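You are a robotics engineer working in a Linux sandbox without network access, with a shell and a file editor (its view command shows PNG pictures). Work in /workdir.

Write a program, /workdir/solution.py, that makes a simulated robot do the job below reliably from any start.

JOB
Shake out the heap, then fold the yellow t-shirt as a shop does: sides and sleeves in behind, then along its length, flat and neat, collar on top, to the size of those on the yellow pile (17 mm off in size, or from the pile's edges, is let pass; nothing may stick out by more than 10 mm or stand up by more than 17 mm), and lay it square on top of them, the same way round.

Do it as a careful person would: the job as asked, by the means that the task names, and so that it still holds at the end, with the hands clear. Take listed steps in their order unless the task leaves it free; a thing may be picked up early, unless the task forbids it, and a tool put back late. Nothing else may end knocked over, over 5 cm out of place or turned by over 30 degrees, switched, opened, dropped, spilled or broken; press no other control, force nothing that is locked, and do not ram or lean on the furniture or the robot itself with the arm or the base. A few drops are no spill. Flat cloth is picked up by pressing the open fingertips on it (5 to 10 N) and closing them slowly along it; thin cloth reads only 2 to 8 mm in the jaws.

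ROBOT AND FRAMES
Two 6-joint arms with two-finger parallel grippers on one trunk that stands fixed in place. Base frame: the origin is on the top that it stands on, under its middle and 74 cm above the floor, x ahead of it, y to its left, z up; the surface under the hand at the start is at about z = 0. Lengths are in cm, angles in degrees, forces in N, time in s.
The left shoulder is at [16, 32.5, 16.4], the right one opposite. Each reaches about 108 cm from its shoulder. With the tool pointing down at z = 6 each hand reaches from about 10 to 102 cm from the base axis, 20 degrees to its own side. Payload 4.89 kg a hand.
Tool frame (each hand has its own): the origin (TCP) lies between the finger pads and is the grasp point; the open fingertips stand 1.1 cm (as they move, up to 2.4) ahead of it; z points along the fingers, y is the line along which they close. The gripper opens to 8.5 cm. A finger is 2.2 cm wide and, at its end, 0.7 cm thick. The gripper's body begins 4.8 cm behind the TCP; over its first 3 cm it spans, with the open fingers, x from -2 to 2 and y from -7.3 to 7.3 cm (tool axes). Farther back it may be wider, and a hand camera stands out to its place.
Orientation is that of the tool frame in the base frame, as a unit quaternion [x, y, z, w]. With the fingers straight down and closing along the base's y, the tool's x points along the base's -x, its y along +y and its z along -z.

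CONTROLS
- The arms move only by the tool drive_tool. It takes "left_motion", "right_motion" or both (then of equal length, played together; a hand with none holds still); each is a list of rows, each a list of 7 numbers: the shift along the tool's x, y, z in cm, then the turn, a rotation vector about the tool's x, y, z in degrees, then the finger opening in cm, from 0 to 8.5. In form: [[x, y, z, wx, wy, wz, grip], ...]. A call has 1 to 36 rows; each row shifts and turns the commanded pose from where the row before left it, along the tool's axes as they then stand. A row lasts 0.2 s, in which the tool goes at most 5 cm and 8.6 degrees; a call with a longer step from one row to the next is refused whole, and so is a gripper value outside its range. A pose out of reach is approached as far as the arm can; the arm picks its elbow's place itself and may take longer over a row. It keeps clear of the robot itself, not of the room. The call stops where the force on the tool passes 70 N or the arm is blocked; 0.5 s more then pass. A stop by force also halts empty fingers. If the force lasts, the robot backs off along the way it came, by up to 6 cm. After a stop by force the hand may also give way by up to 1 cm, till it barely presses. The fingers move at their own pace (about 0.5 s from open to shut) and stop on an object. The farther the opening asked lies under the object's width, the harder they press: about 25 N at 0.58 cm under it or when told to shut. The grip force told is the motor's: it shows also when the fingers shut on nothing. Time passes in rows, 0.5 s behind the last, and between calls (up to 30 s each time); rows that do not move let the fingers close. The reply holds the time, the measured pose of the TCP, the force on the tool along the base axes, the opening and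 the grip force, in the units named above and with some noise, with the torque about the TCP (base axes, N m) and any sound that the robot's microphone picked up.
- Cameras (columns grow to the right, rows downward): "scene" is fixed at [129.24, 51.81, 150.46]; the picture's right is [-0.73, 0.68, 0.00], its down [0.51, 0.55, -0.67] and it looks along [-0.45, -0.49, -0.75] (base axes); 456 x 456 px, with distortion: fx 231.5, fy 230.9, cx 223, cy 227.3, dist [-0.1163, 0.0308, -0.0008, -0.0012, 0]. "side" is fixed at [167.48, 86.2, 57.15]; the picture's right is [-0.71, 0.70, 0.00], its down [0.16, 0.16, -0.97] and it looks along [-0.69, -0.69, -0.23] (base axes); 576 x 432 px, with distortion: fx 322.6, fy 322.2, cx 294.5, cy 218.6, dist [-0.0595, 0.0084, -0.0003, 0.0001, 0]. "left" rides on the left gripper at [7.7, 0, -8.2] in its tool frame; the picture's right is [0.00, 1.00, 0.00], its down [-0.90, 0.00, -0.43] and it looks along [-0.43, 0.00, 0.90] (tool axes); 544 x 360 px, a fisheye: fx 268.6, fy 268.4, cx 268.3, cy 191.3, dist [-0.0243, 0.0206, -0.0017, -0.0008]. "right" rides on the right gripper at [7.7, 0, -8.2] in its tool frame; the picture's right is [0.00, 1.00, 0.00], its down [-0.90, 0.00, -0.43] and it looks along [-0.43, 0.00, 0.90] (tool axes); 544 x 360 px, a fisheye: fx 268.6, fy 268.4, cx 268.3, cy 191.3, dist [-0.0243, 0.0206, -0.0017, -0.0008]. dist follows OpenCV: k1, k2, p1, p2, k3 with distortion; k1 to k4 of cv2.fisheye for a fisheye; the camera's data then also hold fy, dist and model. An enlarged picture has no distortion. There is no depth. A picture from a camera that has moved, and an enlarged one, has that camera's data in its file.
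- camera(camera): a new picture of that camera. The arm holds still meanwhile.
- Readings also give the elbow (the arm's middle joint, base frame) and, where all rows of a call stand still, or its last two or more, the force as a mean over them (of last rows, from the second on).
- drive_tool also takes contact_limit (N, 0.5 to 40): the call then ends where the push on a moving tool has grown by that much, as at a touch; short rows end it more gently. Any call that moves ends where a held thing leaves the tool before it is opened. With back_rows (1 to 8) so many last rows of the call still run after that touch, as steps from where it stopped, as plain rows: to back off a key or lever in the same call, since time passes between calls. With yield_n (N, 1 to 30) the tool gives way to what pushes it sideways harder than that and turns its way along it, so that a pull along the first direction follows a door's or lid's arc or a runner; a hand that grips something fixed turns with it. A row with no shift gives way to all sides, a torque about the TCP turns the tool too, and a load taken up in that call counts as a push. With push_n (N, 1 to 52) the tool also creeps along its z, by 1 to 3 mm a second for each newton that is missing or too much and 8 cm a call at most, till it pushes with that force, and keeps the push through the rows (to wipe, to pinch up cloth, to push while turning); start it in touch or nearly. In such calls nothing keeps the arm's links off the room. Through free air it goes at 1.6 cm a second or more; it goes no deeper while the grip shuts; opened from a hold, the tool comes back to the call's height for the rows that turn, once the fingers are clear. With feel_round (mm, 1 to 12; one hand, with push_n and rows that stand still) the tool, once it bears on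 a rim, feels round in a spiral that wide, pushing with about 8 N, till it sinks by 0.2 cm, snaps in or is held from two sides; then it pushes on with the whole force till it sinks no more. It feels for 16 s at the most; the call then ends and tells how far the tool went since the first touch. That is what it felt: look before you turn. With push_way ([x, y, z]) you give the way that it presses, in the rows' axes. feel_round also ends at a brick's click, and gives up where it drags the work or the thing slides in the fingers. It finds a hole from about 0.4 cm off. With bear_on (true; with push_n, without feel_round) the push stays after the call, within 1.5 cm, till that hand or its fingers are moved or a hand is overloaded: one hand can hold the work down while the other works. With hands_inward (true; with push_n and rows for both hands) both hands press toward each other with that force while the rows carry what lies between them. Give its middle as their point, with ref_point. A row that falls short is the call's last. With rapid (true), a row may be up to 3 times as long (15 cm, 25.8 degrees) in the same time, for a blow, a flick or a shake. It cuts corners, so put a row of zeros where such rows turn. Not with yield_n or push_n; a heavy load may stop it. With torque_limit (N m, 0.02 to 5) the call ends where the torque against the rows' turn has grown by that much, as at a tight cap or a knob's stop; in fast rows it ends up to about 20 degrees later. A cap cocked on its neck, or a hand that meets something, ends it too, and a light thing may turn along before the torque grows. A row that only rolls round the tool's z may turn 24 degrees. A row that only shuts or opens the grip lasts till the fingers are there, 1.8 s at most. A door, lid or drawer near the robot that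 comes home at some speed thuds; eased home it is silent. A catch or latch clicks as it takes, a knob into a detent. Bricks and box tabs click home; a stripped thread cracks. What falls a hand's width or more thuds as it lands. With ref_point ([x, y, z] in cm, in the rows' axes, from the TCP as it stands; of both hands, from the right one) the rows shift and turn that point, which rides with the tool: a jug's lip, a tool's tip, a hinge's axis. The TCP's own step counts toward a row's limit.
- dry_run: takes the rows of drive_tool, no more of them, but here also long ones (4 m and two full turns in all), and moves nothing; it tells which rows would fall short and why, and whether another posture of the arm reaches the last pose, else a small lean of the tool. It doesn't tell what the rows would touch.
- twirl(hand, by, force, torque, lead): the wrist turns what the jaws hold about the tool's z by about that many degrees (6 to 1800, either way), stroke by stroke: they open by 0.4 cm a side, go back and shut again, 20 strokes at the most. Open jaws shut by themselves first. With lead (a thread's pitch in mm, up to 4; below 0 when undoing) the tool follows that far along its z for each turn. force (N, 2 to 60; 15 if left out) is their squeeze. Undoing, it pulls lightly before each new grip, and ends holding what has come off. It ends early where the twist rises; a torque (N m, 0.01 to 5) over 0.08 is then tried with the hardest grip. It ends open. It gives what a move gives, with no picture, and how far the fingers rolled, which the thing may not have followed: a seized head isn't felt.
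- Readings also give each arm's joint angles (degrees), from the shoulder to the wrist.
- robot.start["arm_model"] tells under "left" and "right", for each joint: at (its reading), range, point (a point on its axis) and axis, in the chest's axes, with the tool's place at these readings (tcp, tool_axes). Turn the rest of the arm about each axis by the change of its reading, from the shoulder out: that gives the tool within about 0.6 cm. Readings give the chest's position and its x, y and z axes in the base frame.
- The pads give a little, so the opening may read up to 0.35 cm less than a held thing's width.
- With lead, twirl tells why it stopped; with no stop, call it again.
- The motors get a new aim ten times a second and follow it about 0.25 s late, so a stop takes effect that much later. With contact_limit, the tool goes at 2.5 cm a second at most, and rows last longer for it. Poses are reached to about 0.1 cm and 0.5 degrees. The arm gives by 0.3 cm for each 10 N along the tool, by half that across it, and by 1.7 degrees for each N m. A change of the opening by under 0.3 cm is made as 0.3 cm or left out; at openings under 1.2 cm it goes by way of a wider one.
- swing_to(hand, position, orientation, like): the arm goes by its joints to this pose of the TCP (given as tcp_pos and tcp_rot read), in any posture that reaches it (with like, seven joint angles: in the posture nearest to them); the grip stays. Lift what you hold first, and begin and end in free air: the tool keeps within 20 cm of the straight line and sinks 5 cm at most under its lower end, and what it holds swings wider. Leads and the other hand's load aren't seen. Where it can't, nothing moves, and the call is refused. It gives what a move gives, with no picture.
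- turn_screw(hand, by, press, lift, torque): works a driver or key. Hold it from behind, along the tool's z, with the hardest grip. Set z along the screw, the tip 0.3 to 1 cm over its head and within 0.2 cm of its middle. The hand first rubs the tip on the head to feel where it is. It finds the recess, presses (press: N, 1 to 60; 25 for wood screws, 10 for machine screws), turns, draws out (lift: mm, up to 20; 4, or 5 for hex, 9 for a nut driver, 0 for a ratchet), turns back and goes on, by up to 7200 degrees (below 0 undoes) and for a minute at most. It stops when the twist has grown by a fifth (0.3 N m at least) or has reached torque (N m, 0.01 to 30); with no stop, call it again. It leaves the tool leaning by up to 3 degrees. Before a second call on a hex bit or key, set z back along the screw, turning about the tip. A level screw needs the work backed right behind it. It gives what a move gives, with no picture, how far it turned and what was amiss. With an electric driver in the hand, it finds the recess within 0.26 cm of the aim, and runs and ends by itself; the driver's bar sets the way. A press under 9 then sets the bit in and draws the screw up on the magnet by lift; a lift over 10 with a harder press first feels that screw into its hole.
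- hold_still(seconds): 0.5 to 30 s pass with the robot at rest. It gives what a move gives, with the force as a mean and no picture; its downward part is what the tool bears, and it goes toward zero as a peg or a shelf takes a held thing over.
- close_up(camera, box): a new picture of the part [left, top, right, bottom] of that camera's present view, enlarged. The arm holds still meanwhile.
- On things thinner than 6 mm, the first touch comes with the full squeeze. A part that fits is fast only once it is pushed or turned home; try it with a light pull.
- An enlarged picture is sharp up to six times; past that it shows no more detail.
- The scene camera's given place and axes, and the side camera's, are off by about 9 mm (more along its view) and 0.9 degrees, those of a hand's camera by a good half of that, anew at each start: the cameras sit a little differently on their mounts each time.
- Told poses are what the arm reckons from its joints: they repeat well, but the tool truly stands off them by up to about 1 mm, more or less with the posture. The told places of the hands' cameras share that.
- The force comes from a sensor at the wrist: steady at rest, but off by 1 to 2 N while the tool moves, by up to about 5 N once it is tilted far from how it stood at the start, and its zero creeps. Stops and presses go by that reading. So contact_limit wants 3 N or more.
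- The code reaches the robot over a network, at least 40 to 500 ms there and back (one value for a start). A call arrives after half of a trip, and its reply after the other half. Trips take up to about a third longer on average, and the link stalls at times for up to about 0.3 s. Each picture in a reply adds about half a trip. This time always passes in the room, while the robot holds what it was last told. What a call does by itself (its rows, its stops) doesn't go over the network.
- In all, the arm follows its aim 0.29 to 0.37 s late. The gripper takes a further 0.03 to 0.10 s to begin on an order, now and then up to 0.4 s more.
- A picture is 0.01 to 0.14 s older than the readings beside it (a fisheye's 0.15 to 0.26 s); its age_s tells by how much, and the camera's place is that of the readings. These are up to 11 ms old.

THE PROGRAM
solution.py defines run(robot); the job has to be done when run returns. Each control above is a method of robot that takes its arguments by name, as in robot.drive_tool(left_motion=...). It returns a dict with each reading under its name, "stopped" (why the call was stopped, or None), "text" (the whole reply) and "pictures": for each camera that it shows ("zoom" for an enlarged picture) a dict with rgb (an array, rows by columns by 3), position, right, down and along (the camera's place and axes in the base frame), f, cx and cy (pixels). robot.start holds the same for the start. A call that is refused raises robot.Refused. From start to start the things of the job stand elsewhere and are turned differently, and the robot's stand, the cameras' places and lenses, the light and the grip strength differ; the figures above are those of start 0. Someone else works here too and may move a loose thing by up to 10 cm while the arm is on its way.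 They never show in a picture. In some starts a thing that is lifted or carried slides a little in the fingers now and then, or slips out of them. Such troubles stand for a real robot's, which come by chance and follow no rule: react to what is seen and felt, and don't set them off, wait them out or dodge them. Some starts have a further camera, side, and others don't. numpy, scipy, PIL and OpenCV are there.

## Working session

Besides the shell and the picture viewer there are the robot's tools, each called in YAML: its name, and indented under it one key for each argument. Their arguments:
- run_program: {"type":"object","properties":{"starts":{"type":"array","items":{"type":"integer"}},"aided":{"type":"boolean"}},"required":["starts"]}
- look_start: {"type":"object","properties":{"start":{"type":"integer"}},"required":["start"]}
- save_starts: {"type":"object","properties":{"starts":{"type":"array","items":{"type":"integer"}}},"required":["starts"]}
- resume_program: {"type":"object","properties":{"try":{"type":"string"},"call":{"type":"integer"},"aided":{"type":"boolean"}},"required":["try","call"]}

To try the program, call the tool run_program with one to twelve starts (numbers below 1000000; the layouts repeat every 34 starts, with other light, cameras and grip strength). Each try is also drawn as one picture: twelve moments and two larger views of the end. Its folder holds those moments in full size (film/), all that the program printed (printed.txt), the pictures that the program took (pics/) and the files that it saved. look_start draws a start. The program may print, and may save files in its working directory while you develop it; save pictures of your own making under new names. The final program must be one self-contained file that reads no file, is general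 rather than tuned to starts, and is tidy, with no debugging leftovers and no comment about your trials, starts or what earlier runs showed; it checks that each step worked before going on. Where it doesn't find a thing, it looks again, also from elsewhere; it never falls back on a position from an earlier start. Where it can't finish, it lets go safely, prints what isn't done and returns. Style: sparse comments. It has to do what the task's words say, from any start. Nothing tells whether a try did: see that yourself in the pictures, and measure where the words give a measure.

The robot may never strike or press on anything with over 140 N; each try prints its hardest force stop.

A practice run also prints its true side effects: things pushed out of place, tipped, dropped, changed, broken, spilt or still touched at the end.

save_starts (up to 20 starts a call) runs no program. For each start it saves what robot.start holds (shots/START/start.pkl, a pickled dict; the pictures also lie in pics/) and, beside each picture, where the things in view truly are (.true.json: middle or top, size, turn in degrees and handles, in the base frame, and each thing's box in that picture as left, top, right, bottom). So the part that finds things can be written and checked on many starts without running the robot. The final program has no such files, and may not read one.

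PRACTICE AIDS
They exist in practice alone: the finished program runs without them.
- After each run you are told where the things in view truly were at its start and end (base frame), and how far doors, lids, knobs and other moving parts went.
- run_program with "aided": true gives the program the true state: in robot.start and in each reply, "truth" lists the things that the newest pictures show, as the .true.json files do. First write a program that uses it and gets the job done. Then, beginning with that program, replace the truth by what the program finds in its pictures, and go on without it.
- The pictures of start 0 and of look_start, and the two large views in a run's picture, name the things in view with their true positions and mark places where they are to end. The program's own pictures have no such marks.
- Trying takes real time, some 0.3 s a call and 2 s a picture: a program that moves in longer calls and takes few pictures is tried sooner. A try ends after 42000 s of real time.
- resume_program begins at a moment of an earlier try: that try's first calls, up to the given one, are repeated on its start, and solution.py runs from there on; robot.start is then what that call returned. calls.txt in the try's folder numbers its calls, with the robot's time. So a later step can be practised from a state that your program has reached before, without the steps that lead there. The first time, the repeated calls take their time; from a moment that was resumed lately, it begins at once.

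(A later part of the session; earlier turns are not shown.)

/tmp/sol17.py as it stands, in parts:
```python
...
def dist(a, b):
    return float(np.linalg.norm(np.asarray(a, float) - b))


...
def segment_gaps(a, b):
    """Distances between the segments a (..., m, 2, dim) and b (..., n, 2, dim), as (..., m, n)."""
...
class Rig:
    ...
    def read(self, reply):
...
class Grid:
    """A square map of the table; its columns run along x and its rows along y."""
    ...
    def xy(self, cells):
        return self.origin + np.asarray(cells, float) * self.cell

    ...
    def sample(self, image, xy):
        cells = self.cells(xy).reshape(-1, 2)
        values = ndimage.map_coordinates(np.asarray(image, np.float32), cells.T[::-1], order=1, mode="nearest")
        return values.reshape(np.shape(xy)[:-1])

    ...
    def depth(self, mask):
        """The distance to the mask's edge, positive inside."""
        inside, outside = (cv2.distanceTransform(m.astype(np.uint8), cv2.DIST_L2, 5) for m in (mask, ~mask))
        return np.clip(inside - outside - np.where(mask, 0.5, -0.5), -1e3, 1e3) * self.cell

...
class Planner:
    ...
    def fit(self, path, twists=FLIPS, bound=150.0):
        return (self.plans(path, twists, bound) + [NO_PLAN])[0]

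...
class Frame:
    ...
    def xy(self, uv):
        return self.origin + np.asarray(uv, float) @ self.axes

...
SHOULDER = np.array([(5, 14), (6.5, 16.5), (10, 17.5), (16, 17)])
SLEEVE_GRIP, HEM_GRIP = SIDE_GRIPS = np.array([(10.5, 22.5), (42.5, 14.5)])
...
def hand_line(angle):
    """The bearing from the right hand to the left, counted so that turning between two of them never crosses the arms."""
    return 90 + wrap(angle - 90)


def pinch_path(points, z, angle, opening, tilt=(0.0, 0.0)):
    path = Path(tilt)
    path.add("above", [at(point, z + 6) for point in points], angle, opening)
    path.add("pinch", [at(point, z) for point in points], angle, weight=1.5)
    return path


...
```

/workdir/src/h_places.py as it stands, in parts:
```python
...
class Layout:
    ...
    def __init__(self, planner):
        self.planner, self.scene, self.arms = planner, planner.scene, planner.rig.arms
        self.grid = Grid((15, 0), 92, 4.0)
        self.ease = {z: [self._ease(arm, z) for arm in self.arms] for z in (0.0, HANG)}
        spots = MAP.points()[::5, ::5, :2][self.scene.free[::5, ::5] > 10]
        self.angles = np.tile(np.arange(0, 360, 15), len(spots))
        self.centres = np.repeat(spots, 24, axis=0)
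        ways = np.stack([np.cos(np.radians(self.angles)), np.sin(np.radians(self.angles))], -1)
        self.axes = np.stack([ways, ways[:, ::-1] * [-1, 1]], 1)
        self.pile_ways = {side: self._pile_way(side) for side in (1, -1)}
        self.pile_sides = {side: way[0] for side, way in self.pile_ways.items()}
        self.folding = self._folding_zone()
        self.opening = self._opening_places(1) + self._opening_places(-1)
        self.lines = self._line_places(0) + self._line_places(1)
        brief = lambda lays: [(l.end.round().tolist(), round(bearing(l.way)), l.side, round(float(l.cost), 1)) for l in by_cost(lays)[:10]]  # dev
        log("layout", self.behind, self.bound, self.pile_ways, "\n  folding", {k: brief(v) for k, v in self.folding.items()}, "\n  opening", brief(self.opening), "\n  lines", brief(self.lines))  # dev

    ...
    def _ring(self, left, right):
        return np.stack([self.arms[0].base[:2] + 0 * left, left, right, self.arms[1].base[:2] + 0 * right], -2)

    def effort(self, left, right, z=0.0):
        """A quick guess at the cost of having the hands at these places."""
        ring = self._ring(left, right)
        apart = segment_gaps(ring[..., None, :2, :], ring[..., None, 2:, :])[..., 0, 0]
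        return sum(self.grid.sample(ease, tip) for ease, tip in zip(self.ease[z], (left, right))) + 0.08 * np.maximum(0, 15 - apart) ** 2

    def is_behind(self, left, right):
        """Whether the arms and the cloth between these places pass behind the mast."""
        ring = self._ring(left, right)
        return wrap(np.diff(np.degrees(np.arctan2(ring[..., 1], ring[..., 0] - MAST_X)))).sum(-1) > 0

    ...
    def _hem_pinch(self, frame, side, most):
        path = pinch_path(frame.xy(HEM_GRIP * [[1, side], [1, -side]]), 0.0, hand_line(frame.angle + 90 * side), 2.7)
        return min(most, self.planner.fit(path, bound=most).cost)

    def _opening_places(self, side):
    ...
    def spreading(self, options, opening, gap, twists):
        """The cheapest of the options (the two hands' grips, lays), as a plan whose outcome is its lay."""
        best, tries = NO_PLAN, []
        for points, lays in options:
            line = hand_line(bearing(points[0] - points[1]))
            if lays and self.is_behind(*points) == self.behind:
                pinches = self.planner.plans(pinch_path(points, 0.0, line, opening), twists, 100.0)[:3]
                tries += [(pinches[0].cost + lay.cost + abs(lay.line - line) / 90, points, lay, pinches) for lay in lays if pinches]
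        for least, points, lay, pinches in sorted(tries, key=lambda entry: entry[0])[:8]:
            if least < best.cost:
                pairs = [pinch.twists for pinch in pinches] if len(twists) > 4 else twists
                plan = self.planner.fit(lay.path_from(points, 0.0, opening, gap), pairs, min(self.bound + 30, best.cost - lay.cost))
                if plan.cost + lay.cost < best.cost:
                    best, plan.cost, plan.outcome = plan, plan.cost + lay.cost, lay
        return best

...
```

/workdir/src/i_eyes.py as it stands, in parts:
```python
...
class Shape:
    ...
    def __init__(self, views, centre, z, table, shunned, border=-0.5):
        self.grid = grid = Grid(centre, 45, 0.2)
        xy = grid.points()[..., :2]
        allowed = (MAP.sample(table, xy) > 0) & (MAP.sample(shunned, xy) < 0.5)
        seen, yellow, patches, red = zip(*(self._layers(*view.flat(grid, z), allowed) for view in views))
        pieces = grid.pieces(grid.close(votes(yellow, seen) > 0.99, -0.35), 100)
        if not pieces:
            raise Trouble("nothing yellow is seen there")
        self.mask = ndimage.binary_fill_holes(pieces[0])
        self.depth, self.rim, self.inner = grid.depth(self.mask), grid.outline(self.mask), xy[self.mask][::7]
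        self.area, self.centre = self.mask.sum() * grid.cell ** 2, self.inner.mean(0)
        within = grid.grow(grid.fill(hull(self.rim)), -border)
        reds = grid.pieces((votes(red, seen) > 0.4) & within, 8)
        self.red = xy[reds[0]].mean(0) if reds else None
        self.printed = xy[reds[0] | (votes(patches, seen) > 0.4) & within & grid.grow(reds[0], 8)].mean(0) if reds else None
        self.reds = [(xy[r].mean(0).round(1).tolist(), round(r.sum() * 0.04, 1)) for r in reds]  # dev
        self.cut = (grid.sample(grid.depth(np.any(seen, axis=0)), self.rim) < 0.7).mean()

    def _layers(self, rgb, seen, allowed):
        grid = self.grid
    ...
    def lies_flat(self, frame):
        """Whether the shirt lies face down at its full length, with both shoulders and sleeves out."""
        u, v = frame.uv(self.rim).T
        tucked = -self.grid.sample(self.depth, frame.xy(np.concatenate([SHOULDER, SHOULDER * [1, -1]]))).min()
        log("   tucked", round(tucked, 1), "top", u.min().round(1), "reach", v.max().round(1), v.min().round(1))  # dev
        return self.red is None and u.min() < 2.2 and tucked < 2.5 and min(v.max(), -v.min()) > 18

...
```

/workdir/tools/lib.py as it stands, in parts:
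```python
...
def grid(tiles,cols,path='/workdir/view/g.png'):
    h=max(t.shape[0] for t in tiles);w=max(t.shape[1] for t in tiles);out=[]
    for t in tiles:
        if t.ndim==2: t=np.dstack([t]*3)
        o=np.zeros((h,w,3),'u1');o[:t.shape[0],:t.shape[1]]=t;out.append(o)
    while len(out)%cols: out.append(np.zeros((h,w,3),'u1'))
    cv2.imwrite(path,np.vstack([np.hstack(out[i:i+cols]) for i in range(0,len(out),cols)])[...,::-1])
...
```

```bash
cd /workdir; cut -c1-260 /tmp/fake/15.txt | head -60; echo; cut -c1-260 /tmp/fake/32.txt | head -70; cat /tmp/allfake.sh; cat tools/build.sh; ls exp /tmp/noway*
```

```text
== start 15
start 15
calibration 3036 2486 1096 0.0002 [-0.   -0.01  0.01  0.    0.   -0.   -0.   -0.02  0.    0.01 -0.    0.  ]
table 261.6954738705135 [[10.0, -62.0], [67.0, -5.0], [-18.0, 81.0], [-75.0, 24.0]]
yellow [([28.0, -13.3], np.float64(423.25)), ([4.3, 16.6], np.float64(195.0))] others [([-21.0, 65.0], np.float64(306.0))]
as_pile 4.393866989761591 0.003984205424785614 0.9965052633372368 (22.28296661376953, 18.071529388427734) [([25.4, -17.4], np.float64(20.8))] 0.0
pile [ 28.15 -13.22] [217.94  22.95  18.72   4.99   3.28]
layout True 300.0 {1: (np.float64(2.0238283523820204), 6.0, 0.0), -1: (np.float64(1.7187290589838682), 6.0, 0.0)} 
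  folding {1: [([-16.0, 8.0], -30, 1, 51.1), ([-13.0, 10.0], -30, 1, 51.9), ([-14.0, 6.0], -45, 1, 52.1), ([-18.0, 10.0], -30, 1, 52.8), ([-16.0, 13.0], -30, 1, 53.0)], -1: []} 
  opening [([-48.0, 39.0], 120, -1, 11.9), ([-51.0, 37.0], 120, -1, 13.0), ([-21.0, 4.0], -30, 1, 15.8), ([-53.0, 36.0], 135, -1, 16.6), ([-21.0, 17.0], -15, 1, 17.9), ([-51.0, 38.0], 135, -1, 19.2), ([-46.0, 42.0], 120, -1, 19.4), ([-48.0, 36.0], 135, -1, 27.
  lines [([-53.0, 9.0], -135, 1, 0.1), ([-38.0, -1.0], -105, 1, 0.3), ([-54.0, 18.0], 180, 1, 0.5), ([-62.0, 19.0], -150, 1, 0.9), ([-46.0, 13.0], 135, 1, 1.0), ([-9.0, 14.0], -15, 1, 1.1), ([-51.0, 18.0], 135, 1, 1.1), ([-44.0, 7.0], -165, 1, 1.2), ([-60.0, 2
shape [ 3.8 16.7] area 212 cut 0.0 red []
hem [-10.5 -19.2] 58.5 miss 1.6 red side 0.0
plan line 0.6 (30, 0) lay [-53.   9.] -135 1 pinch [[[12.7, 14.4, 2.4, -195.0, 9.7, -2.6, 0.0], [42.0, -42.0, 30.4, 0.0, 0.0, 0.0, 8.5]]]
   FAKE line [-25.1  38. ] -135.0
shape [-37.   25.9] area 391 cut 0.0 red []
hem [-8.7  0. ] 137.1 miss 0.83 red side 0.0
   armpits [np.float64(42.1), np.float64(40.1)]
plan tips 21.4 (0, 0) lay [-48.  39.] 120 -1 pinch [[[-23.9, 39.0, 2.4, -135.2, 0.0, 0.0, 0.0], [-51.9, 11.2, 2.4, 44.8, -7.1, -7.0, 0.0]]]
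gap 42.1
   FAKE -> rect [-53.3  47.8] -60.0 face -1
shape [-39.9  24.6] area 1112 cut 0.0 red [([-43.9, 34.7], np.float64(15.3))]
hem [-53.2  47.9] 299.7 miss 0.16 red side 3.103269361967273
   tucked 5.9 top 11.0 reach 22.0 -22.0
   armpits [np.float64(17.6), np.float64(17.6)]
plan hem 82.1 (0, 0) lay [-16.   8.] -30 1 pinch [[[-44.7, 3.3, 2.4, 30.0, -26.0, -15.0, 0.0], [-20.6, 17.2, 2.2, 210.0, -39.0, -22.5, 0.0]]]
AGAIN no free way for the arms
Beginning again: no free way for the arms
clear pile 0.0
shape [-39.9  24.6] area 1112 cut 0.0 red [([-43.9, 34.7], np.float64(15.6))]
hem [-53.3  47.9] 299.9 miss 0.15 red side 3.0841996620626486
   tucked 6.0 top 11.0 reach 22.1 -22.2
   armpits [np.float64(17.6), np.float64(17.6)]
plan hem 82.2 (0, 0) lay [-16.   8.] -30 1 pinch [[[-44.7, 3.3, 2.4, 30.0, -26.0, -15.0, 0.0], [-20.6, 17.2, 2.2, 210.0, -39.0, -22.5, 0.0]]]
AGAIN no free way for the arms
Beginning again: no free way for the arms
clear pile 0.0
shape [-40.   24.6] area 1113 cut 0.0 red [([-43.9, 34.7], np.float64(15.6))]
hem [-53.2  47.9] 299.8 miss 0.16 red side 3.052799855579016
   tucked 5.9 top 11.0 reach 22.2 -22.1
   armpits [np.float64(17.8), np.float64(17.5)]
plan hem 82.2 (0, 0) lay [-16.   8.] -30 1 pinch [[[-44.7, 3.3, 2.4, 30.0, -26.0, -15.0, 0.0], [-20.6, 17.2, 2.2, 210.0, -39.0, -22.5, 0.0]]]
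AGAIN no free way for the arms
Beginning again: no free way for the arms
clear pile 0.0
shape [-39.9  24.6] area 1112 cut 0.0 red [([-43.9, 34.7], np.float64(15.6))]
hem [-53.3  47.9] 299.9 miss 0.16 red side 3.1207230312462886
   tucked 5.9 top 11.0 reach 22.1 -22.0
   armpits [np.float64(17.6), np.float64(17.5)]
plan hem 82.2 (0, 0) lay [-16.   8.] -30 1 pinch [[[-44.7, 3.3, 2.4, 30.0, -26.0, -15.0, 0.0], [-20.6, 17.2, 2.2, 210.0, -39.0, -22.5, 0.0]]]
AGAIN no free way for the arms
Beginning again: no free way for the arms
clear pile 0.0
shape [-39.9  24.6] area 1112 cut 0.0 red [([-43.9, 34.7], np.float64(15.6))]
hem [-53.3  47.8] 300.0 miss 0.15 red side 3.1517721641497687
   tucked 5.9 top 11.0 reach 22.2 -22.1
   armpits [np.float64(17.6), np.float64(17.5)]
plan hem 82.2 (0, 0) lay [-16.   8.] -30 1 pinch [[[-44.7, 3.3, 2.4, 30.0, -26.0, -15.0, 0.0], [-20.6, 17.2, 2.2, 210.0, -39.0, -22.5, 0.0]]]
AGAIN no free way for the arms
Beginning again: no free way for the arms

== start 32
start 32
calibration 2534 2349 1232 0.0003 [ 0.01 -0.   -0.    0.    0.    0.   -0.   -0.01 -0.    0.01 -0.   -0.  ]
table 267.21410222649575 [[-37.0, -52.0], [44.0, -52.0], [44.0, 70.0], [-37.0, 70.0]]
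yellow [([10.0, -21.1], np.float64(440.75)), ([15.1, 8.9], np.float64(199.75))] others [([32.0, 52.0], np.float64(613.75))]
as_pile 4.401148561388254 0.0024279914796352386 0.9960566711372298 (18.09113311767578, 21.920339584350586) [([5.6, -21.2], np.float64(19.8))] 0.0
pile [ 10.49 -21.05] [162.05  22.57  18.73   5.     3.27]
layout False 300.0 {1: (np.float64(7.063947906895443), 6.0, 0.0), -1: (np.float64(23.643661322010537), 6.0, 0.0)} 
  folding {1: [([30.0, -1.0], -75, 1, 190.9), ([32.0, -4.0], -75, 1, 202.2), ([27.0, -4.0], -75, 1, 217.4)], -1: [([30.0, -1.0], -75, -1, 180.7), ([32.0, -4.0], -75, -1, 188.0), ([27.0, -4.0], -75, -1, 203.2)]} 
  opening [([22.0, 26.0], 105, 1, 70.8), ([24.0, 29.0], 105, 1, 78.7), ([19.0, 29.0], 105, 1, 79.4), ([22.0, 31.0], 105, 1, 81.4), ([14.0, 1.0], -120, -1, 82.9), ([11.0, -2.0], -120, -1, 95.3), ([22.0, 24.0], 90, 1, 120.9), ([12.0, -3.0], -135, -1, 121.0), ([2
  lines [([-24.0, 20.0], 180, 1, 0.3), ([-32.0, 20.0], 180, 1, 0.3), ([-17.0, 20.0], 180, 1, 0.5), ([34.0, 12.0], -15, 1, 0.8), ([19.0, 14.0], -15, 1, 0.8), ([27.0, 20.0], 0, 1, 0.9), ([-29.0, 38.0], 150, 1, 1.1), ([24.0, 6.0], -30, 1, 1.5), ([34.0, 12.0], -15
shape [14.5  8.8] area 212 cut 0.0 red []
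hem [-19.1  24.6] 347.0 miss 1.42 red side 0.0
plan tips 93.5 (0, 0) lay [24. 29.] 105 1 pinch [[[9.7, 16.7, 2.4, -58.7, 5.2, -8.5, 0.0], [19.3, 0.9, 2.4, 121.3, 5.2, -8.5, 0.0]]]
gap 42.1
   FAKE -> rect [21.3 38.3] -75.0 face 1
shape [27.7 12.6] area 1077 cut 0.0 red [([23.9, 22.4], np.float64(14.3))]
hem [20.4 38.1] 285.6 miss 0.59 red side -2.424715619327236
   tucked 6.1 top 10.9 reach 20.7 -22.0
   armpits [np.float64(17.7), np.float64(17.5)]
plan hem 224.6 (0, 180) lay [30. -1.] -75 -1 pinch [[[18.3, -6.8, 2.4, 27.7, 8.9, 4.6, 0.0], [43.1, 6.2, 2.4, 387.7, 8.9, 4.6, 0.0]]]
gap 28.6
   FAKE -> flat [18.8 39.1] -75.0 face 1.0
shape [24.3 17.5] area 1417 cut 0.048 red []
shape [24.3 17.5] area 1415 cut 0.056 red []
hem [18.7 39.1] 285.1 miss 0.07 red side 0.0
   tucked 2.7 top 0.0 reach 23.6 -23.7
   armpits [np.float64(18.3), np.float64(18.3)]
plan hem 227.0 (0, 0) lay [30. -1.] -75 -1 pinch [[[16.1, -5.9, 2.4, 14.9, 4.8, 1.3, 0.0], [43.1, 1.3, 2.4, 194.9, 9.7, 2.6, 0.0]]]
gap 28.6
   FAKE -> flat [18.9 39.1] -75.0 face 1.0
shape [24.4 17.5] area 1416 cut 0.055 red []
shape [24.4 17.5] area 1413 cut 0.058 red []
hem [18.7 39.2] 285.1 miss 0.07 red side 0.0
   tucked 2.7 top 0.1 reach 23.7 -23.6
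   armpits [np.float64(18.4), np.float64(18.2)]
plan hem 228.8 (0, 0) lay [30. -1.] -75 -1 pinch [[[16.2, -5.9, 2.4, 15.3, 0.0, 0.0, 0.0], [43.2, 1.5, 2.4, 195.3, 9.6, 2.6, 0.0]]]
gap 28.6
   FAKE -> flat [19.  39.2] -75.0 face 1.0
shape [24.5 17.5] area 1415 cut 0.049 red []
shape [24.5 17.5] area 1410 cut 0.063 red []
hem [18.9 39.2] 285.0 miss 0.09 red side 0.0
   tucked 2.6 top 0.1 reach 23.4 -23.7
   armpits [np.float64(18.4), np.float64(18.3)]
plan hem 230.9 (0, 0) lay [30. -1.] -75 -1 pinch [[[16.3, -5.9, 2.4, 15.4, 0.0, 0.0, 0.0], [43.1, 1.5, 2.4, 195.4, 9.6, 2.7, 0.0]]]
gap 28.6
   FAKE -> flat [19.  39.2] -75.0 face 1.0
shape [24.5 17.5] area 1416 cut 0.042 red []
shape [24.5 17.5] area 1412 cut 0.061 red []
hem [18.9 39.2] 285.0 miss 0.1 red side 0.0
   tucked 2.6 top 0.1 reach 23.4 -23.5
   armpits [np.float64(18.4), np.float64(18.2)]
plan tips 108.8 (0, 270) lay [14.  1.] -120 -1 pinch [[[16.5, -5.3, 2.5, 56.6, 13.7, 20.9, 0.0], [43.0, 34.7, 2.5, 506.6, 12.5, -8.2, 0.0]]]
gap 28.6
   FAKE tugged -18.6
shape [ 6.6 15.3] area 1222 cut 0.286 red []
shape [ 6.5 15.9] area 1186 cut 0.289 red []
hem [  3.5 -10.3] 81.8 miss 0.71 red side 0.0
   armpits [np.float64(37.8), np.float64(19.7)]
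plan tips 187.1 (0, 210) lay [12. -3.] -135 -1 pinch [[[-18.6, 17.9, 2.4, 15.2, -9.6, -2.6, 0.0], [24.0, 29.5, 2.4, 405.2, 3.5, 3.5, 0.0]]]
gap 28.6
   FAKE -> fold1 [-0.1 34.1] -75.0 face 1.0
shape [15.2 15. ] area 631 cut 0.081 red []
shape [15.1 15. ] area 629 cut 0.089 red []
hem [49.1 27.8] 194.6 miss 0.83 red side 0.0
   armpits [np.float64(43.9), np.float64(0.0)]
plan tips 98.6 (30, 180) lay [24. 29.] 105 1 pinch [[[24.0, 29.3, 2.5, -75.3, 5.1, -19.3, 0.0], [14.2, -6.2, 2.4, 254.7, -2.6, -9.6, 0.0]]]
gap 29.1
   FAKE -> fold2 [-0.1 34.1] -75.0 face 1.0
shape [14.5 13.7] area 571 cut 0.091 red []
#!/bin/bash
# usage: allfake.sh SOL starts...
export OMP_NUM_THREADS=1 SOL=$1; shift; cd /workdir; mkdir -p /tmp/fake
printf "%s\n" "$@" | xargs -P 2 -I{} sh -c 'timeout 2400 python tools/sim.py {} > /tmp/fake/{}.txt 2>&1'
#!/bin/bash
cd /workdir; cat $(ls src/[a-y]_*.py) src/dev.py "$@" > solution.py
/tmp/noway_666313.pkl
/tmp/noway_677202.pkl
/tmp/noway_677223.pkl
/tmp/noway_677244.pkl
/tmp/noway_677265.pkl
/tmp/noway_677288.pkl
/tmp/noway_677309.pkl
/tmp/noway_677511.pkl

exp:
cam2.py
e1.py
e2.py
e3.py
e4.py
e5.py
f1.py
f2.py
f3.py
fl.py
v13.py
v14.py
v16.py
```

```bash
cd /workdir; cat tools/sim.py; cat /tmp/nw.py
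```

```text
"""kinematic fake with a crude renderer"""
import pickle,sys,os,json,glob,time,traceback
G={}; exec(compile(open(os.environ.get("SOL","/workdir/solution.py")).read(),'/workdir/solution.py','exec'),G); globals().update({k:v for k,v in G.items() if not k.startswith('__')})
G['keep']=lambda n,o:pickle.dump(o,open('/tmp/noway_%d.pkl'%(time.time()%1e6),'wb')) if n=='noway' else None
VERB=os.environ.get('V','1')
G['log']=lambda *a:print(*a) if VERB!='0' else None
G['say']=(lambda *a:None) if VERB!='2' else G['say']
ld=lambda f:pickle.load(open(f,'rb'))
TB=ld('/tmp/TB.pkl');TH=ld('/tmp/TH.pkl')
rng=np.random.default_rng(1)
NO=cv2.GaussianBlur(rng.normal(0,1,(1024,1024)).astype('f4'),(0,0),1.5); NO/=NO.std()
BIG=cv2.GaussianBlur(rng.normal(0,1,(1024,1024)).astype('f4'),(0,0),9); BIG/=BIG.std()
def tex(T,xy,cell=0.12): return cv2.remap(T,((xy/cell)%1023).astype('f4'),None,cv2.INTER_LINEAR)
HANDSET={28:dict(centre=[4.5,-20,4],yaw=-90),32:dict(centre=[10.5,-21,4],yaw=-108)}
def truth(s):
    T={'pile':HANDSET[s]} if s in HANDSET else {}
    for f in glob.glob(f'/workdir/shots/{s}/pics/*.true.json'):
        for t in json.load(open(f))['things']:
            if t['name']=='yellow t-shirt': T['shirt']=t
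            if t['name']=='folded yellow t-shirt' and t['centre'][2]>3: T['pile']=t
    return T
SURVEYS=[0,1,2,9,12,15,17,18,20,27,28,32]
UG=Grid((20,0),40,0.1)
class Fake:
    Refused=RuntimeError
    def __init__(s,i):
        s.start=ld(f'/workdir/shots/{i}/start.pkl'); s.cur=dict(s.start); T=truth(i); s.arms={h:Arm(s.start,h) for h in HANDS}
        c=np.array(T['shirt']['centre'][:2]); k=min(SURVEYS,key=lambda k:dist(truth(k)['shirt']['centre'][:2],c))
        s.table=MAP.fill(TB[k]); s.others=np.any([s.table&False]+list(TH[k][1]),0)
        s.pile=Frame(np.array(T['pile']['centre'][:2]),T['pile']['yaw']+270)
        oc=np.array(T['shirt']['own_corners'])[2:,:2]; m=oc.mean(0); s.frame=Frame(m,bearing(oc[0]-oc[1])); d=dist(*oc)/2+1
        s.poly=np.array([(d,0),(4,7),(-4,7),(-d,0),(-4,-7),(4,-7)]); s.kind='heap'; s.face=(-1)**i; s.print=None
        s.P={h:np.array(s.start[h+'_tcp_pos'],float) for h in HANDS}; s.R={h:Rotation.from_quat(s.start[h+'_tcp_rot']).as_matrix() for h in HANDS}
        s.g={h:8.5 for h in HANDS}; s.held={h:False for h in HANDS}; s.trail=[]; s.awake=0; s.minroom=99; s.slips=int(os.environ.get('SLIP',0)); s.bad=int(os.environ.get('BAD',0)); s.off=0
    def ground(s,h): return (7 if s.kind=='done' else 4.5)*(abs(s.pile.uv(s.P[h][:2]+2.4*s.R[h][:2,2]))<[11,9]).all()*(s.kind=='done' and not any(s.held.values()))
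    def tips(s): return np.array([s.P[h]+2.4*s.R[h][:,2] for h in HANDS])
    def drive_tool(s,**kw):
        s.cur=dict(s.cur,stopped=None,text=''); n=max(len(kw.get(h+'_motion',[])) for h in HANDS); assert 0<n<=36
        for k in range(n):
            was=any(s.held.values())
            if was: s.who=[i for i,h in enumerate(HANDS) if s.held[h]]
            if all(s.held.values()) and s.tips()[0,2]>40 and s.slips:
                s.slips-=1; s.held['right']=False; s.lost=True; print('   FAKE slip'); s.cur['stopped']='the thing left the tool'; break
            for h in HANDS:
                if h+'_motion' not in kw: continue
                r=kw[h+'_motion'][k]; m=3 if kw.get('rapid') else 1
                assert np.linalg.norm(r[:3])<=5*m and np.linalg.norm(r[3:6])<=8.6*m and 0<=r[6]<=8.5,r
                s.P[h]=s.P[h]+s.R[h]@np.array(r[:3]); s.R[h]=s.R[h]@Rotation.from_rotvec(r[3:6],degrees=True).as_matrix()
                if r[6]==0 and s.g[h]>0: s.held[h]=s.tips()[HANDS.index(h),2]<2+s.ground(h); s.pinched=s.tips()[:,:2]; s.trail=[]
                if r[6]>0: s.held[h]=False
                s.g[h]=r[6]
            sol=[s.arms[h].solve(s.P[h],s.R[h]) for h in HANDS]; s.minroom=min(s.minroom,sol[0][2],sol[1][2],arms_gap(sol[0][1],sol[1][1]))
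            if was: s.trail.append(s.tips()[:,:2]); s.awake+=.2
            if was and not any(s.held.values()): s.released()
            if kw.get('contact_limit')==4:
                span={'heap':43,'line':43,'rect':29.5,'flat':29.5}.get(s.kind,30); t=s.tips(); over=dist(*t)-span
                if over>0:
                    for h,sg in zip(HANDS,(-1,1)): s.P[h]=s.P[h]+sg*over/2*unit(t[0]-t[1])
                    s.cur['stopped']='touch'; break
        for h in HANDS:
            R=s.R[h]; low=s.P[h][2]+2.38*R[2,2]-1.1*abs(R[2,0]); F=max(0,0.3+s.ground(h)*(not s.trail)-low)*33; j=s.arms[h].solve(s.P[h],R)[0]
            s.cur.update({h+'_tcp_pos':np.round(s.P[h]+[0,0,.03*F],2).tolist(),h+'_tcp_rot':list(Rotation.from_matrix(R).as_quat()),h+'_width':(0.75 if s.kind=='fold3' else 0.3) if s.held[h] else s.g[h],h+'_joint angles':[j[0],j[1],0,*j[2:]],h+'_wrist_force':[0,0,round(F,1)]})
        s.cur['clock']+=n*.2+.7
        return s.cur
    def released(s):
        s._released(); s.trail=[]
    def _released(s):
        if len(s.who)==1 and len(s.trail)>3:
            t=np.array(s.trail)[:,s.who[0]]
            if s.kind=='fold3':
                rear=t[0]-17*s.frame.axes[0]
                for p in t: rear=p+17*unit(rear-p)
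                way=unit(t[-1]-rear); s.frame=Frame(t[-1]-19*way,bearing(way)); return print('   FAKE towed',s.frame.origin.round(1),round(s.frame.angle,1))
            way=unit(t[-1]-t[-6]); s.frame=Frame(t[-1]-40*way,bearing(way)); s.kind="line"; s.print=None
            s.poly=np.array([(21.5,0),(12,4),(-15,7),(-24,0),(-15,-6),(10,-5)])+[20,0]; return print('   FAKE line',s.frame.origin.round(1),round(s.frame.angle,1))
        if s.kind=='flat' and s.trail and s.frame.uv(s.pinched)[:,0].min()<30:
            a,b=s.frame.uv(s.pinched),s.frame.uv(s.trail[-1]); d=(b-a)[:,1].mean()
            if d*a[0,1]>0: s.frame=Frame(s.frame.xy((0,d+1.2*np.sign(d))),s.frame.angle); return print('   FAKE tugged',d.round(1))
        if len(s.trail)<9: return print('   (let go)')
        L,R=s.trail[-1]; mid=(L+R)/2; way=unit(perp(L-R)); way*=np.sign(way@(mid-np.mean(s.trail[-6],0)))
        if s.kind in('heap','line') or s.kind=='rect' and not (s.frame.uv(s.pinched)[:,0]>30).all():
            s.frame=Frame(mid+10*way,bearing(-way)); s.kind='rect'; H=[(11,0),(11,22.5),(14,21),(19,16),(44,16)]
            s.poly=np.array(H+[(u,-v) for u,v in H[::-1]]); s.print=(13,19,-s.face)
        elif s.kind in('rect','flat') and (s.frame.uv(s.pinched)[:,0]>30).all():
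            sg=np.sign(s.frame.uv(s.pinched[0])[1]); s.frame=Frame(mid-41.7*way,bearing(way)); s.face*=sg*np.sign(s.frame.uv(L)[1])
            s.poly=OUTLINE.copy(); s.kind='flat'; s.print=(11,20,1) if s.face<0 else None
        elif s.kind in('flat','fold1'):
            a,b=s.frame.uv(s.pinched),s.frame.uv(s.trail[-1]); sg=np.sign(a[0,1]); cr=(sg*(a[:,1]+b[:,1])/2-1.25+.55).mean()
            m=UG.fill(s.poly)&(sg*UG.points()[...,1]<cr); s.poly=UG.outline(m)[::3]; s.kind={'flat':'fold1','fold1':'fold2'}[s.kind]
        elif s.kind=='fold2' and s.frame.uv(s.pinched)[0,0]>35: s.frame=Frame(s.frame.xy((max(0,s.frame.uv(np.array(s.trail)[:,0])[:,0].max()-s.frame.uv(s.pinched)[0,0]),0)),s.frame.angle); s.poly=UG.outline(UG.fill(s.poly)&(UG.points()[...,0]<22.5))[::3]; s.kind='fold3'
        elif s.kind in('fold2','fold3'): s.kind='done'; s.poly=s.poly*0; s.off=3.0*(s.bad>0); s.bad-=1; print('   placed at',s.pile.uv(s.trail[-1]).round(1).tolist())
        else: print('   ?? unexpected release',s.kind)
        print('   FAKE ->',s.kind,s.frame.origin.round(1),round(s.frame.angle,1),'face',s.face)
    def hold_still(s,seconds): s.cur=dict(s.cur); s.cur['clock']+=seconds; return s.cur
    def render(s,pic,shape):
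        v=View(dict(pic,rgb=np.zeros((*shape,3),'u1'))); rays=v.rays(np.stack(np.meshgrid(np.arange(shape[1]),np.arange(shape[0])),-1))
        hit=lambda z:(v.place+rays*((z-v.place[2])/np.minimum(rays[...,2:],-1e-3)))[...,:2]
        xy=hit(0); im=np.array([90,80,70.])*(1+.1*tex(BIG,hit(-74),.5))[...,None]
        on=MAP.sample(s.table,xy)>.5; im[on]=(np.array([170,155,135.])*(1+.02*tex(NO,xy)+.035*tex(BIG,xy,.2))[...,None])[on]
        on=MAP.sample(s.others,xy)>.5; im[on]=(np.array([150,160,170.])*(1+.3*np.sign(tex(NO,xy,.5)))[...,None])[on]
        def cloth(uv,on,pr):
            im[on]=(np.array([200,160,65.])*(1+.05*tex(NO,uv))[...,None])[on]
            if pr:
                p=on&(uv[...,0]>pr[0])&(uv[...,0]<pr[1])&(abs(uv[...,1])<6); chk=(1+.4*np.sign(np.sin(uv[...,0]*4)*np.sin(uv[...,1]*4)))[...,None]
                im[p]=(np.array([110,110,125.])*chk)[p]; p&=abs(uv[...,1]-1.6*pr[2])<1.2; im[p]=(np.array([170,90,70.])*chk)[p]
        if s.kind!='done':
            uv=s.frame.uv(hit(.4)); cloth(uv,UG.sample(UG.fill(s.poly),uv)>.5,s.print)
        if s.kind=='heap':
            for z in (2,4,6,8): uv=s.frame.uv(hit(z)); cloth(uv+z*7,np.linalg.norm(uv,axis=-1)<7.5-.6*z,None)
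        top=7 if s.kind=='done' else 4
        for z in range(1,top+1): uv=s.pile.uv(hit(z+.4))-[-1.3*(z==7),s.off*(z>4)]*np.array([1,1]); cloth(uv,(abs(uv-[1.3*(z==7),0])<[10.95,8.95]).all(-1),(1,8,1) if z==top else None)
        return dict(pic,rgb=np.clip(im,0,255).astype('u1'))
    def pic(s,h):
        R=s.R[h]; return dict(s.start['pictures'][h],position=s.P[h]+R@[7.7,0,-8.2],right=R[:,1],down=R@[-.902,0,-.431],along=R@[-.431,0,.902])
    def camera(s,camera): return {'pictures':{camera:s.render(s.pic(camera),(360,544))}}
    def close_up(s,camera,box):
        p=s.pic(camera); v=View(p); q=v.rays([box[:2],box[2:],(box[0],box[3]),(box[2],box[1])])@v.axes.T; q=q[:,:2]/q[:,2:]; lo,hi=q.min(0),q.max(0); f=540/(hi-lo).max()
        p=dict(p,f=f,fy=f,cx=-lo[0]*f,cy=-lo[1]*f,model=None); return {'pictures':{'zoom':s.render(p,tuple(((hi-lo)*f).astype(int)[::-1]))}}
if __name__=='__main__':
    os.makedirs('/tmp/fk',exist_ok=True); os.chdir('/tmp/fk')
    for i in sys.argv[1:]:
        print('== start',i); t=time.time(); f=Fake(int(i))
        try: G['run'](f)
        except Exception: traceback.print_exc()
        print('== end',i,f.kind,'clock %.0f awake %.0f minroom %.1f cpu %.0f'%(f.cur['clock'],f.awake,f.minroom,time.time()-t),flush=True)
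exec(open('/workdir/tools/scn.py').read())
rig,sc,T=scene_of(4)
for f in sorted(glob.glob('/tmp/noway_*.pkl')):
    st,goal,m=ld(f); print(f); explain(rig,Plan(0,np.array([st,goal]),['a','b']))
    ok=0
    for k in range(5):
        rig.state=st.copy(); t=time.time()
        try: w=rig.route(goal,m); ok+=1; print('ok',len(w),round(time.time()-t,1))
        except Trouble: print('fail',round(time.time()-t,1))
cases={'cross':([pose((48,26),30,0,8.5),pose((48,-26),30,0,8.5)],[[39.9,-20.3,8.5,-58.7,10.4,-17.1,0],[28.4,-1.3,8.5,-58.7,-13,21.4,0]]),
 'back':([pose((48,26),30,0,8.5),pose((48,-26),30,0,8.5)],[pose((-35,35),8,240,3),pose((-30,5),8,60,3,(-15,0))])}
for n,(st,goal) in cases.items():
    st=np.array(st); goal=np.array([rig.unwound(i,np.array(g,float)) for i,g in enumerate(goal)]); print(n,rig.rooms(goal))
    for k in range(5):
        rig.state=st.copy(); t=time.time()
        try: w=rig.route(goal,3.8); print('ok',len(w),round(time.time()-t,1))
        except Trouble: print('fail',round(time.time()-t,1))
```

```bash
cd /workdir; cp -r src old/src017b; python - <<'E'
import re
def sub(f,a,b,n=1):
    s=open(f).read(); assert s.count(a)>=1,(f,a); assert n!=1 or s.count(a)==1,(f,a,s.count(a)); open(f,'w').write(s.replace(a,b))
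H='src/h_places.py'
sub(H,'''    def effort(self, left, right, z=0.0):
        """A quick guess at the cost of having the hands at these places."""
        ring = self._ring(left, right)
        apart = segment_gaps(ring[..., None, :2, :], ring[..., None, 2:, :])[..., 0, 0]
        return sum(self.grid.sample(ease, tip) for ease, tip in zip(self.ease[z], (left, right))) + 0.08 * np.maximum(0, 15 - apart) ** 2
''','''    def _crossing(self, left, right):
        ring = self._ring(left, right)
        return 0.08 * np.maximum(0, 15 - segment_gaps(ring[..., None, :2, :], ring[..., None, 2:, :])[..., 0, 0]) ** 2

    def effort(self, left, right, z=0.0):
        """A quick guess at the cost of having the hands at these places."""
        return sum(self.grid.sample(ease, tip) for ease, tip in zip(self.ease[z], (left, right))) + self._crossing(left, right)
''')
sub(H,'''        path = pinch_path(frame.xy(HEM_GRIP * [[1, side], [1, -side]]), 0.0, hand_line(frame.angle + 90 * side), 2.7)
        return min(most, self.planner.fit(path, bound=most).cost)
''','''        points = frame.xy(HEM_GRIP * [[1, side], [1, -side]])
        plan = self.planner.fit(pinch_path(points, 0.0, hand_line(frame.angle + 90 * side), 2.7), bound=most)
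        return min(most, plan.cost + 3 * self._crossing(*points))
''')
sub(H,'''            if lays and self.is_behind(*points) == self.behind:
''','''            if lays and self.is_behind(*points) == self.behind and all(dist(points, pair) > 4 for pair in self.barred):
''')
sub(H,'''        self.grid = Grid((15, 0), 92, 4.0)
''','''        self.grid, self.barred = Grid((15, 0), 92, 4.0), []
''')
I='src/i_eyes.py'
sub(I,'''        self.cut = (grid.sample(grid.depth(np.any(seen, axis=0)), self.rim) < 0.7).mean()
''','''        self.cut = (grid.sample(grid.depth(np.any(seen, axis=0)), self.rim) < 0.7).mean()
        self.known = grid.depth(np.any(seen, axis=0) & allowed)
''')
sub(I,'''        tucked = -self.grid.sample(self.depth, frame.xy(np.concatenate([SHOULDER, SHOULDER * [1, -1]]))).min()
''','''        spots = frame.xy(np.concatenate([SHOULDER, SHOULDER * [1, -1]]))
        tucked = (np.minimum(self.grid.sample(self.known, spots) - 0.5, 0) - self.grid.sample(self.depth, spots)).max()
''')
E
grep -n "def approach" -B2 -A20 src/j_hands.py | head -5; cat /tmp/lay2.py
```

```text
33-        return True
34-
35:    def approach(self, plan):
36-        self.used = plan.used
37-        self.rig.travel(*plan.states[0])
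exec(open('/workdir/tools/scn.py').read())
log=lambda *a:print(*a,flush=True)
for s in map(int,sys.argv[1:]):
    rig,sc,T=scene_of(s); t=time.time(); print('==',s)
    try: L=Layout(Planner(rig,sc))
    except Trouble as e: print(e)
    print('time',time.time()-t,flush=True)
```

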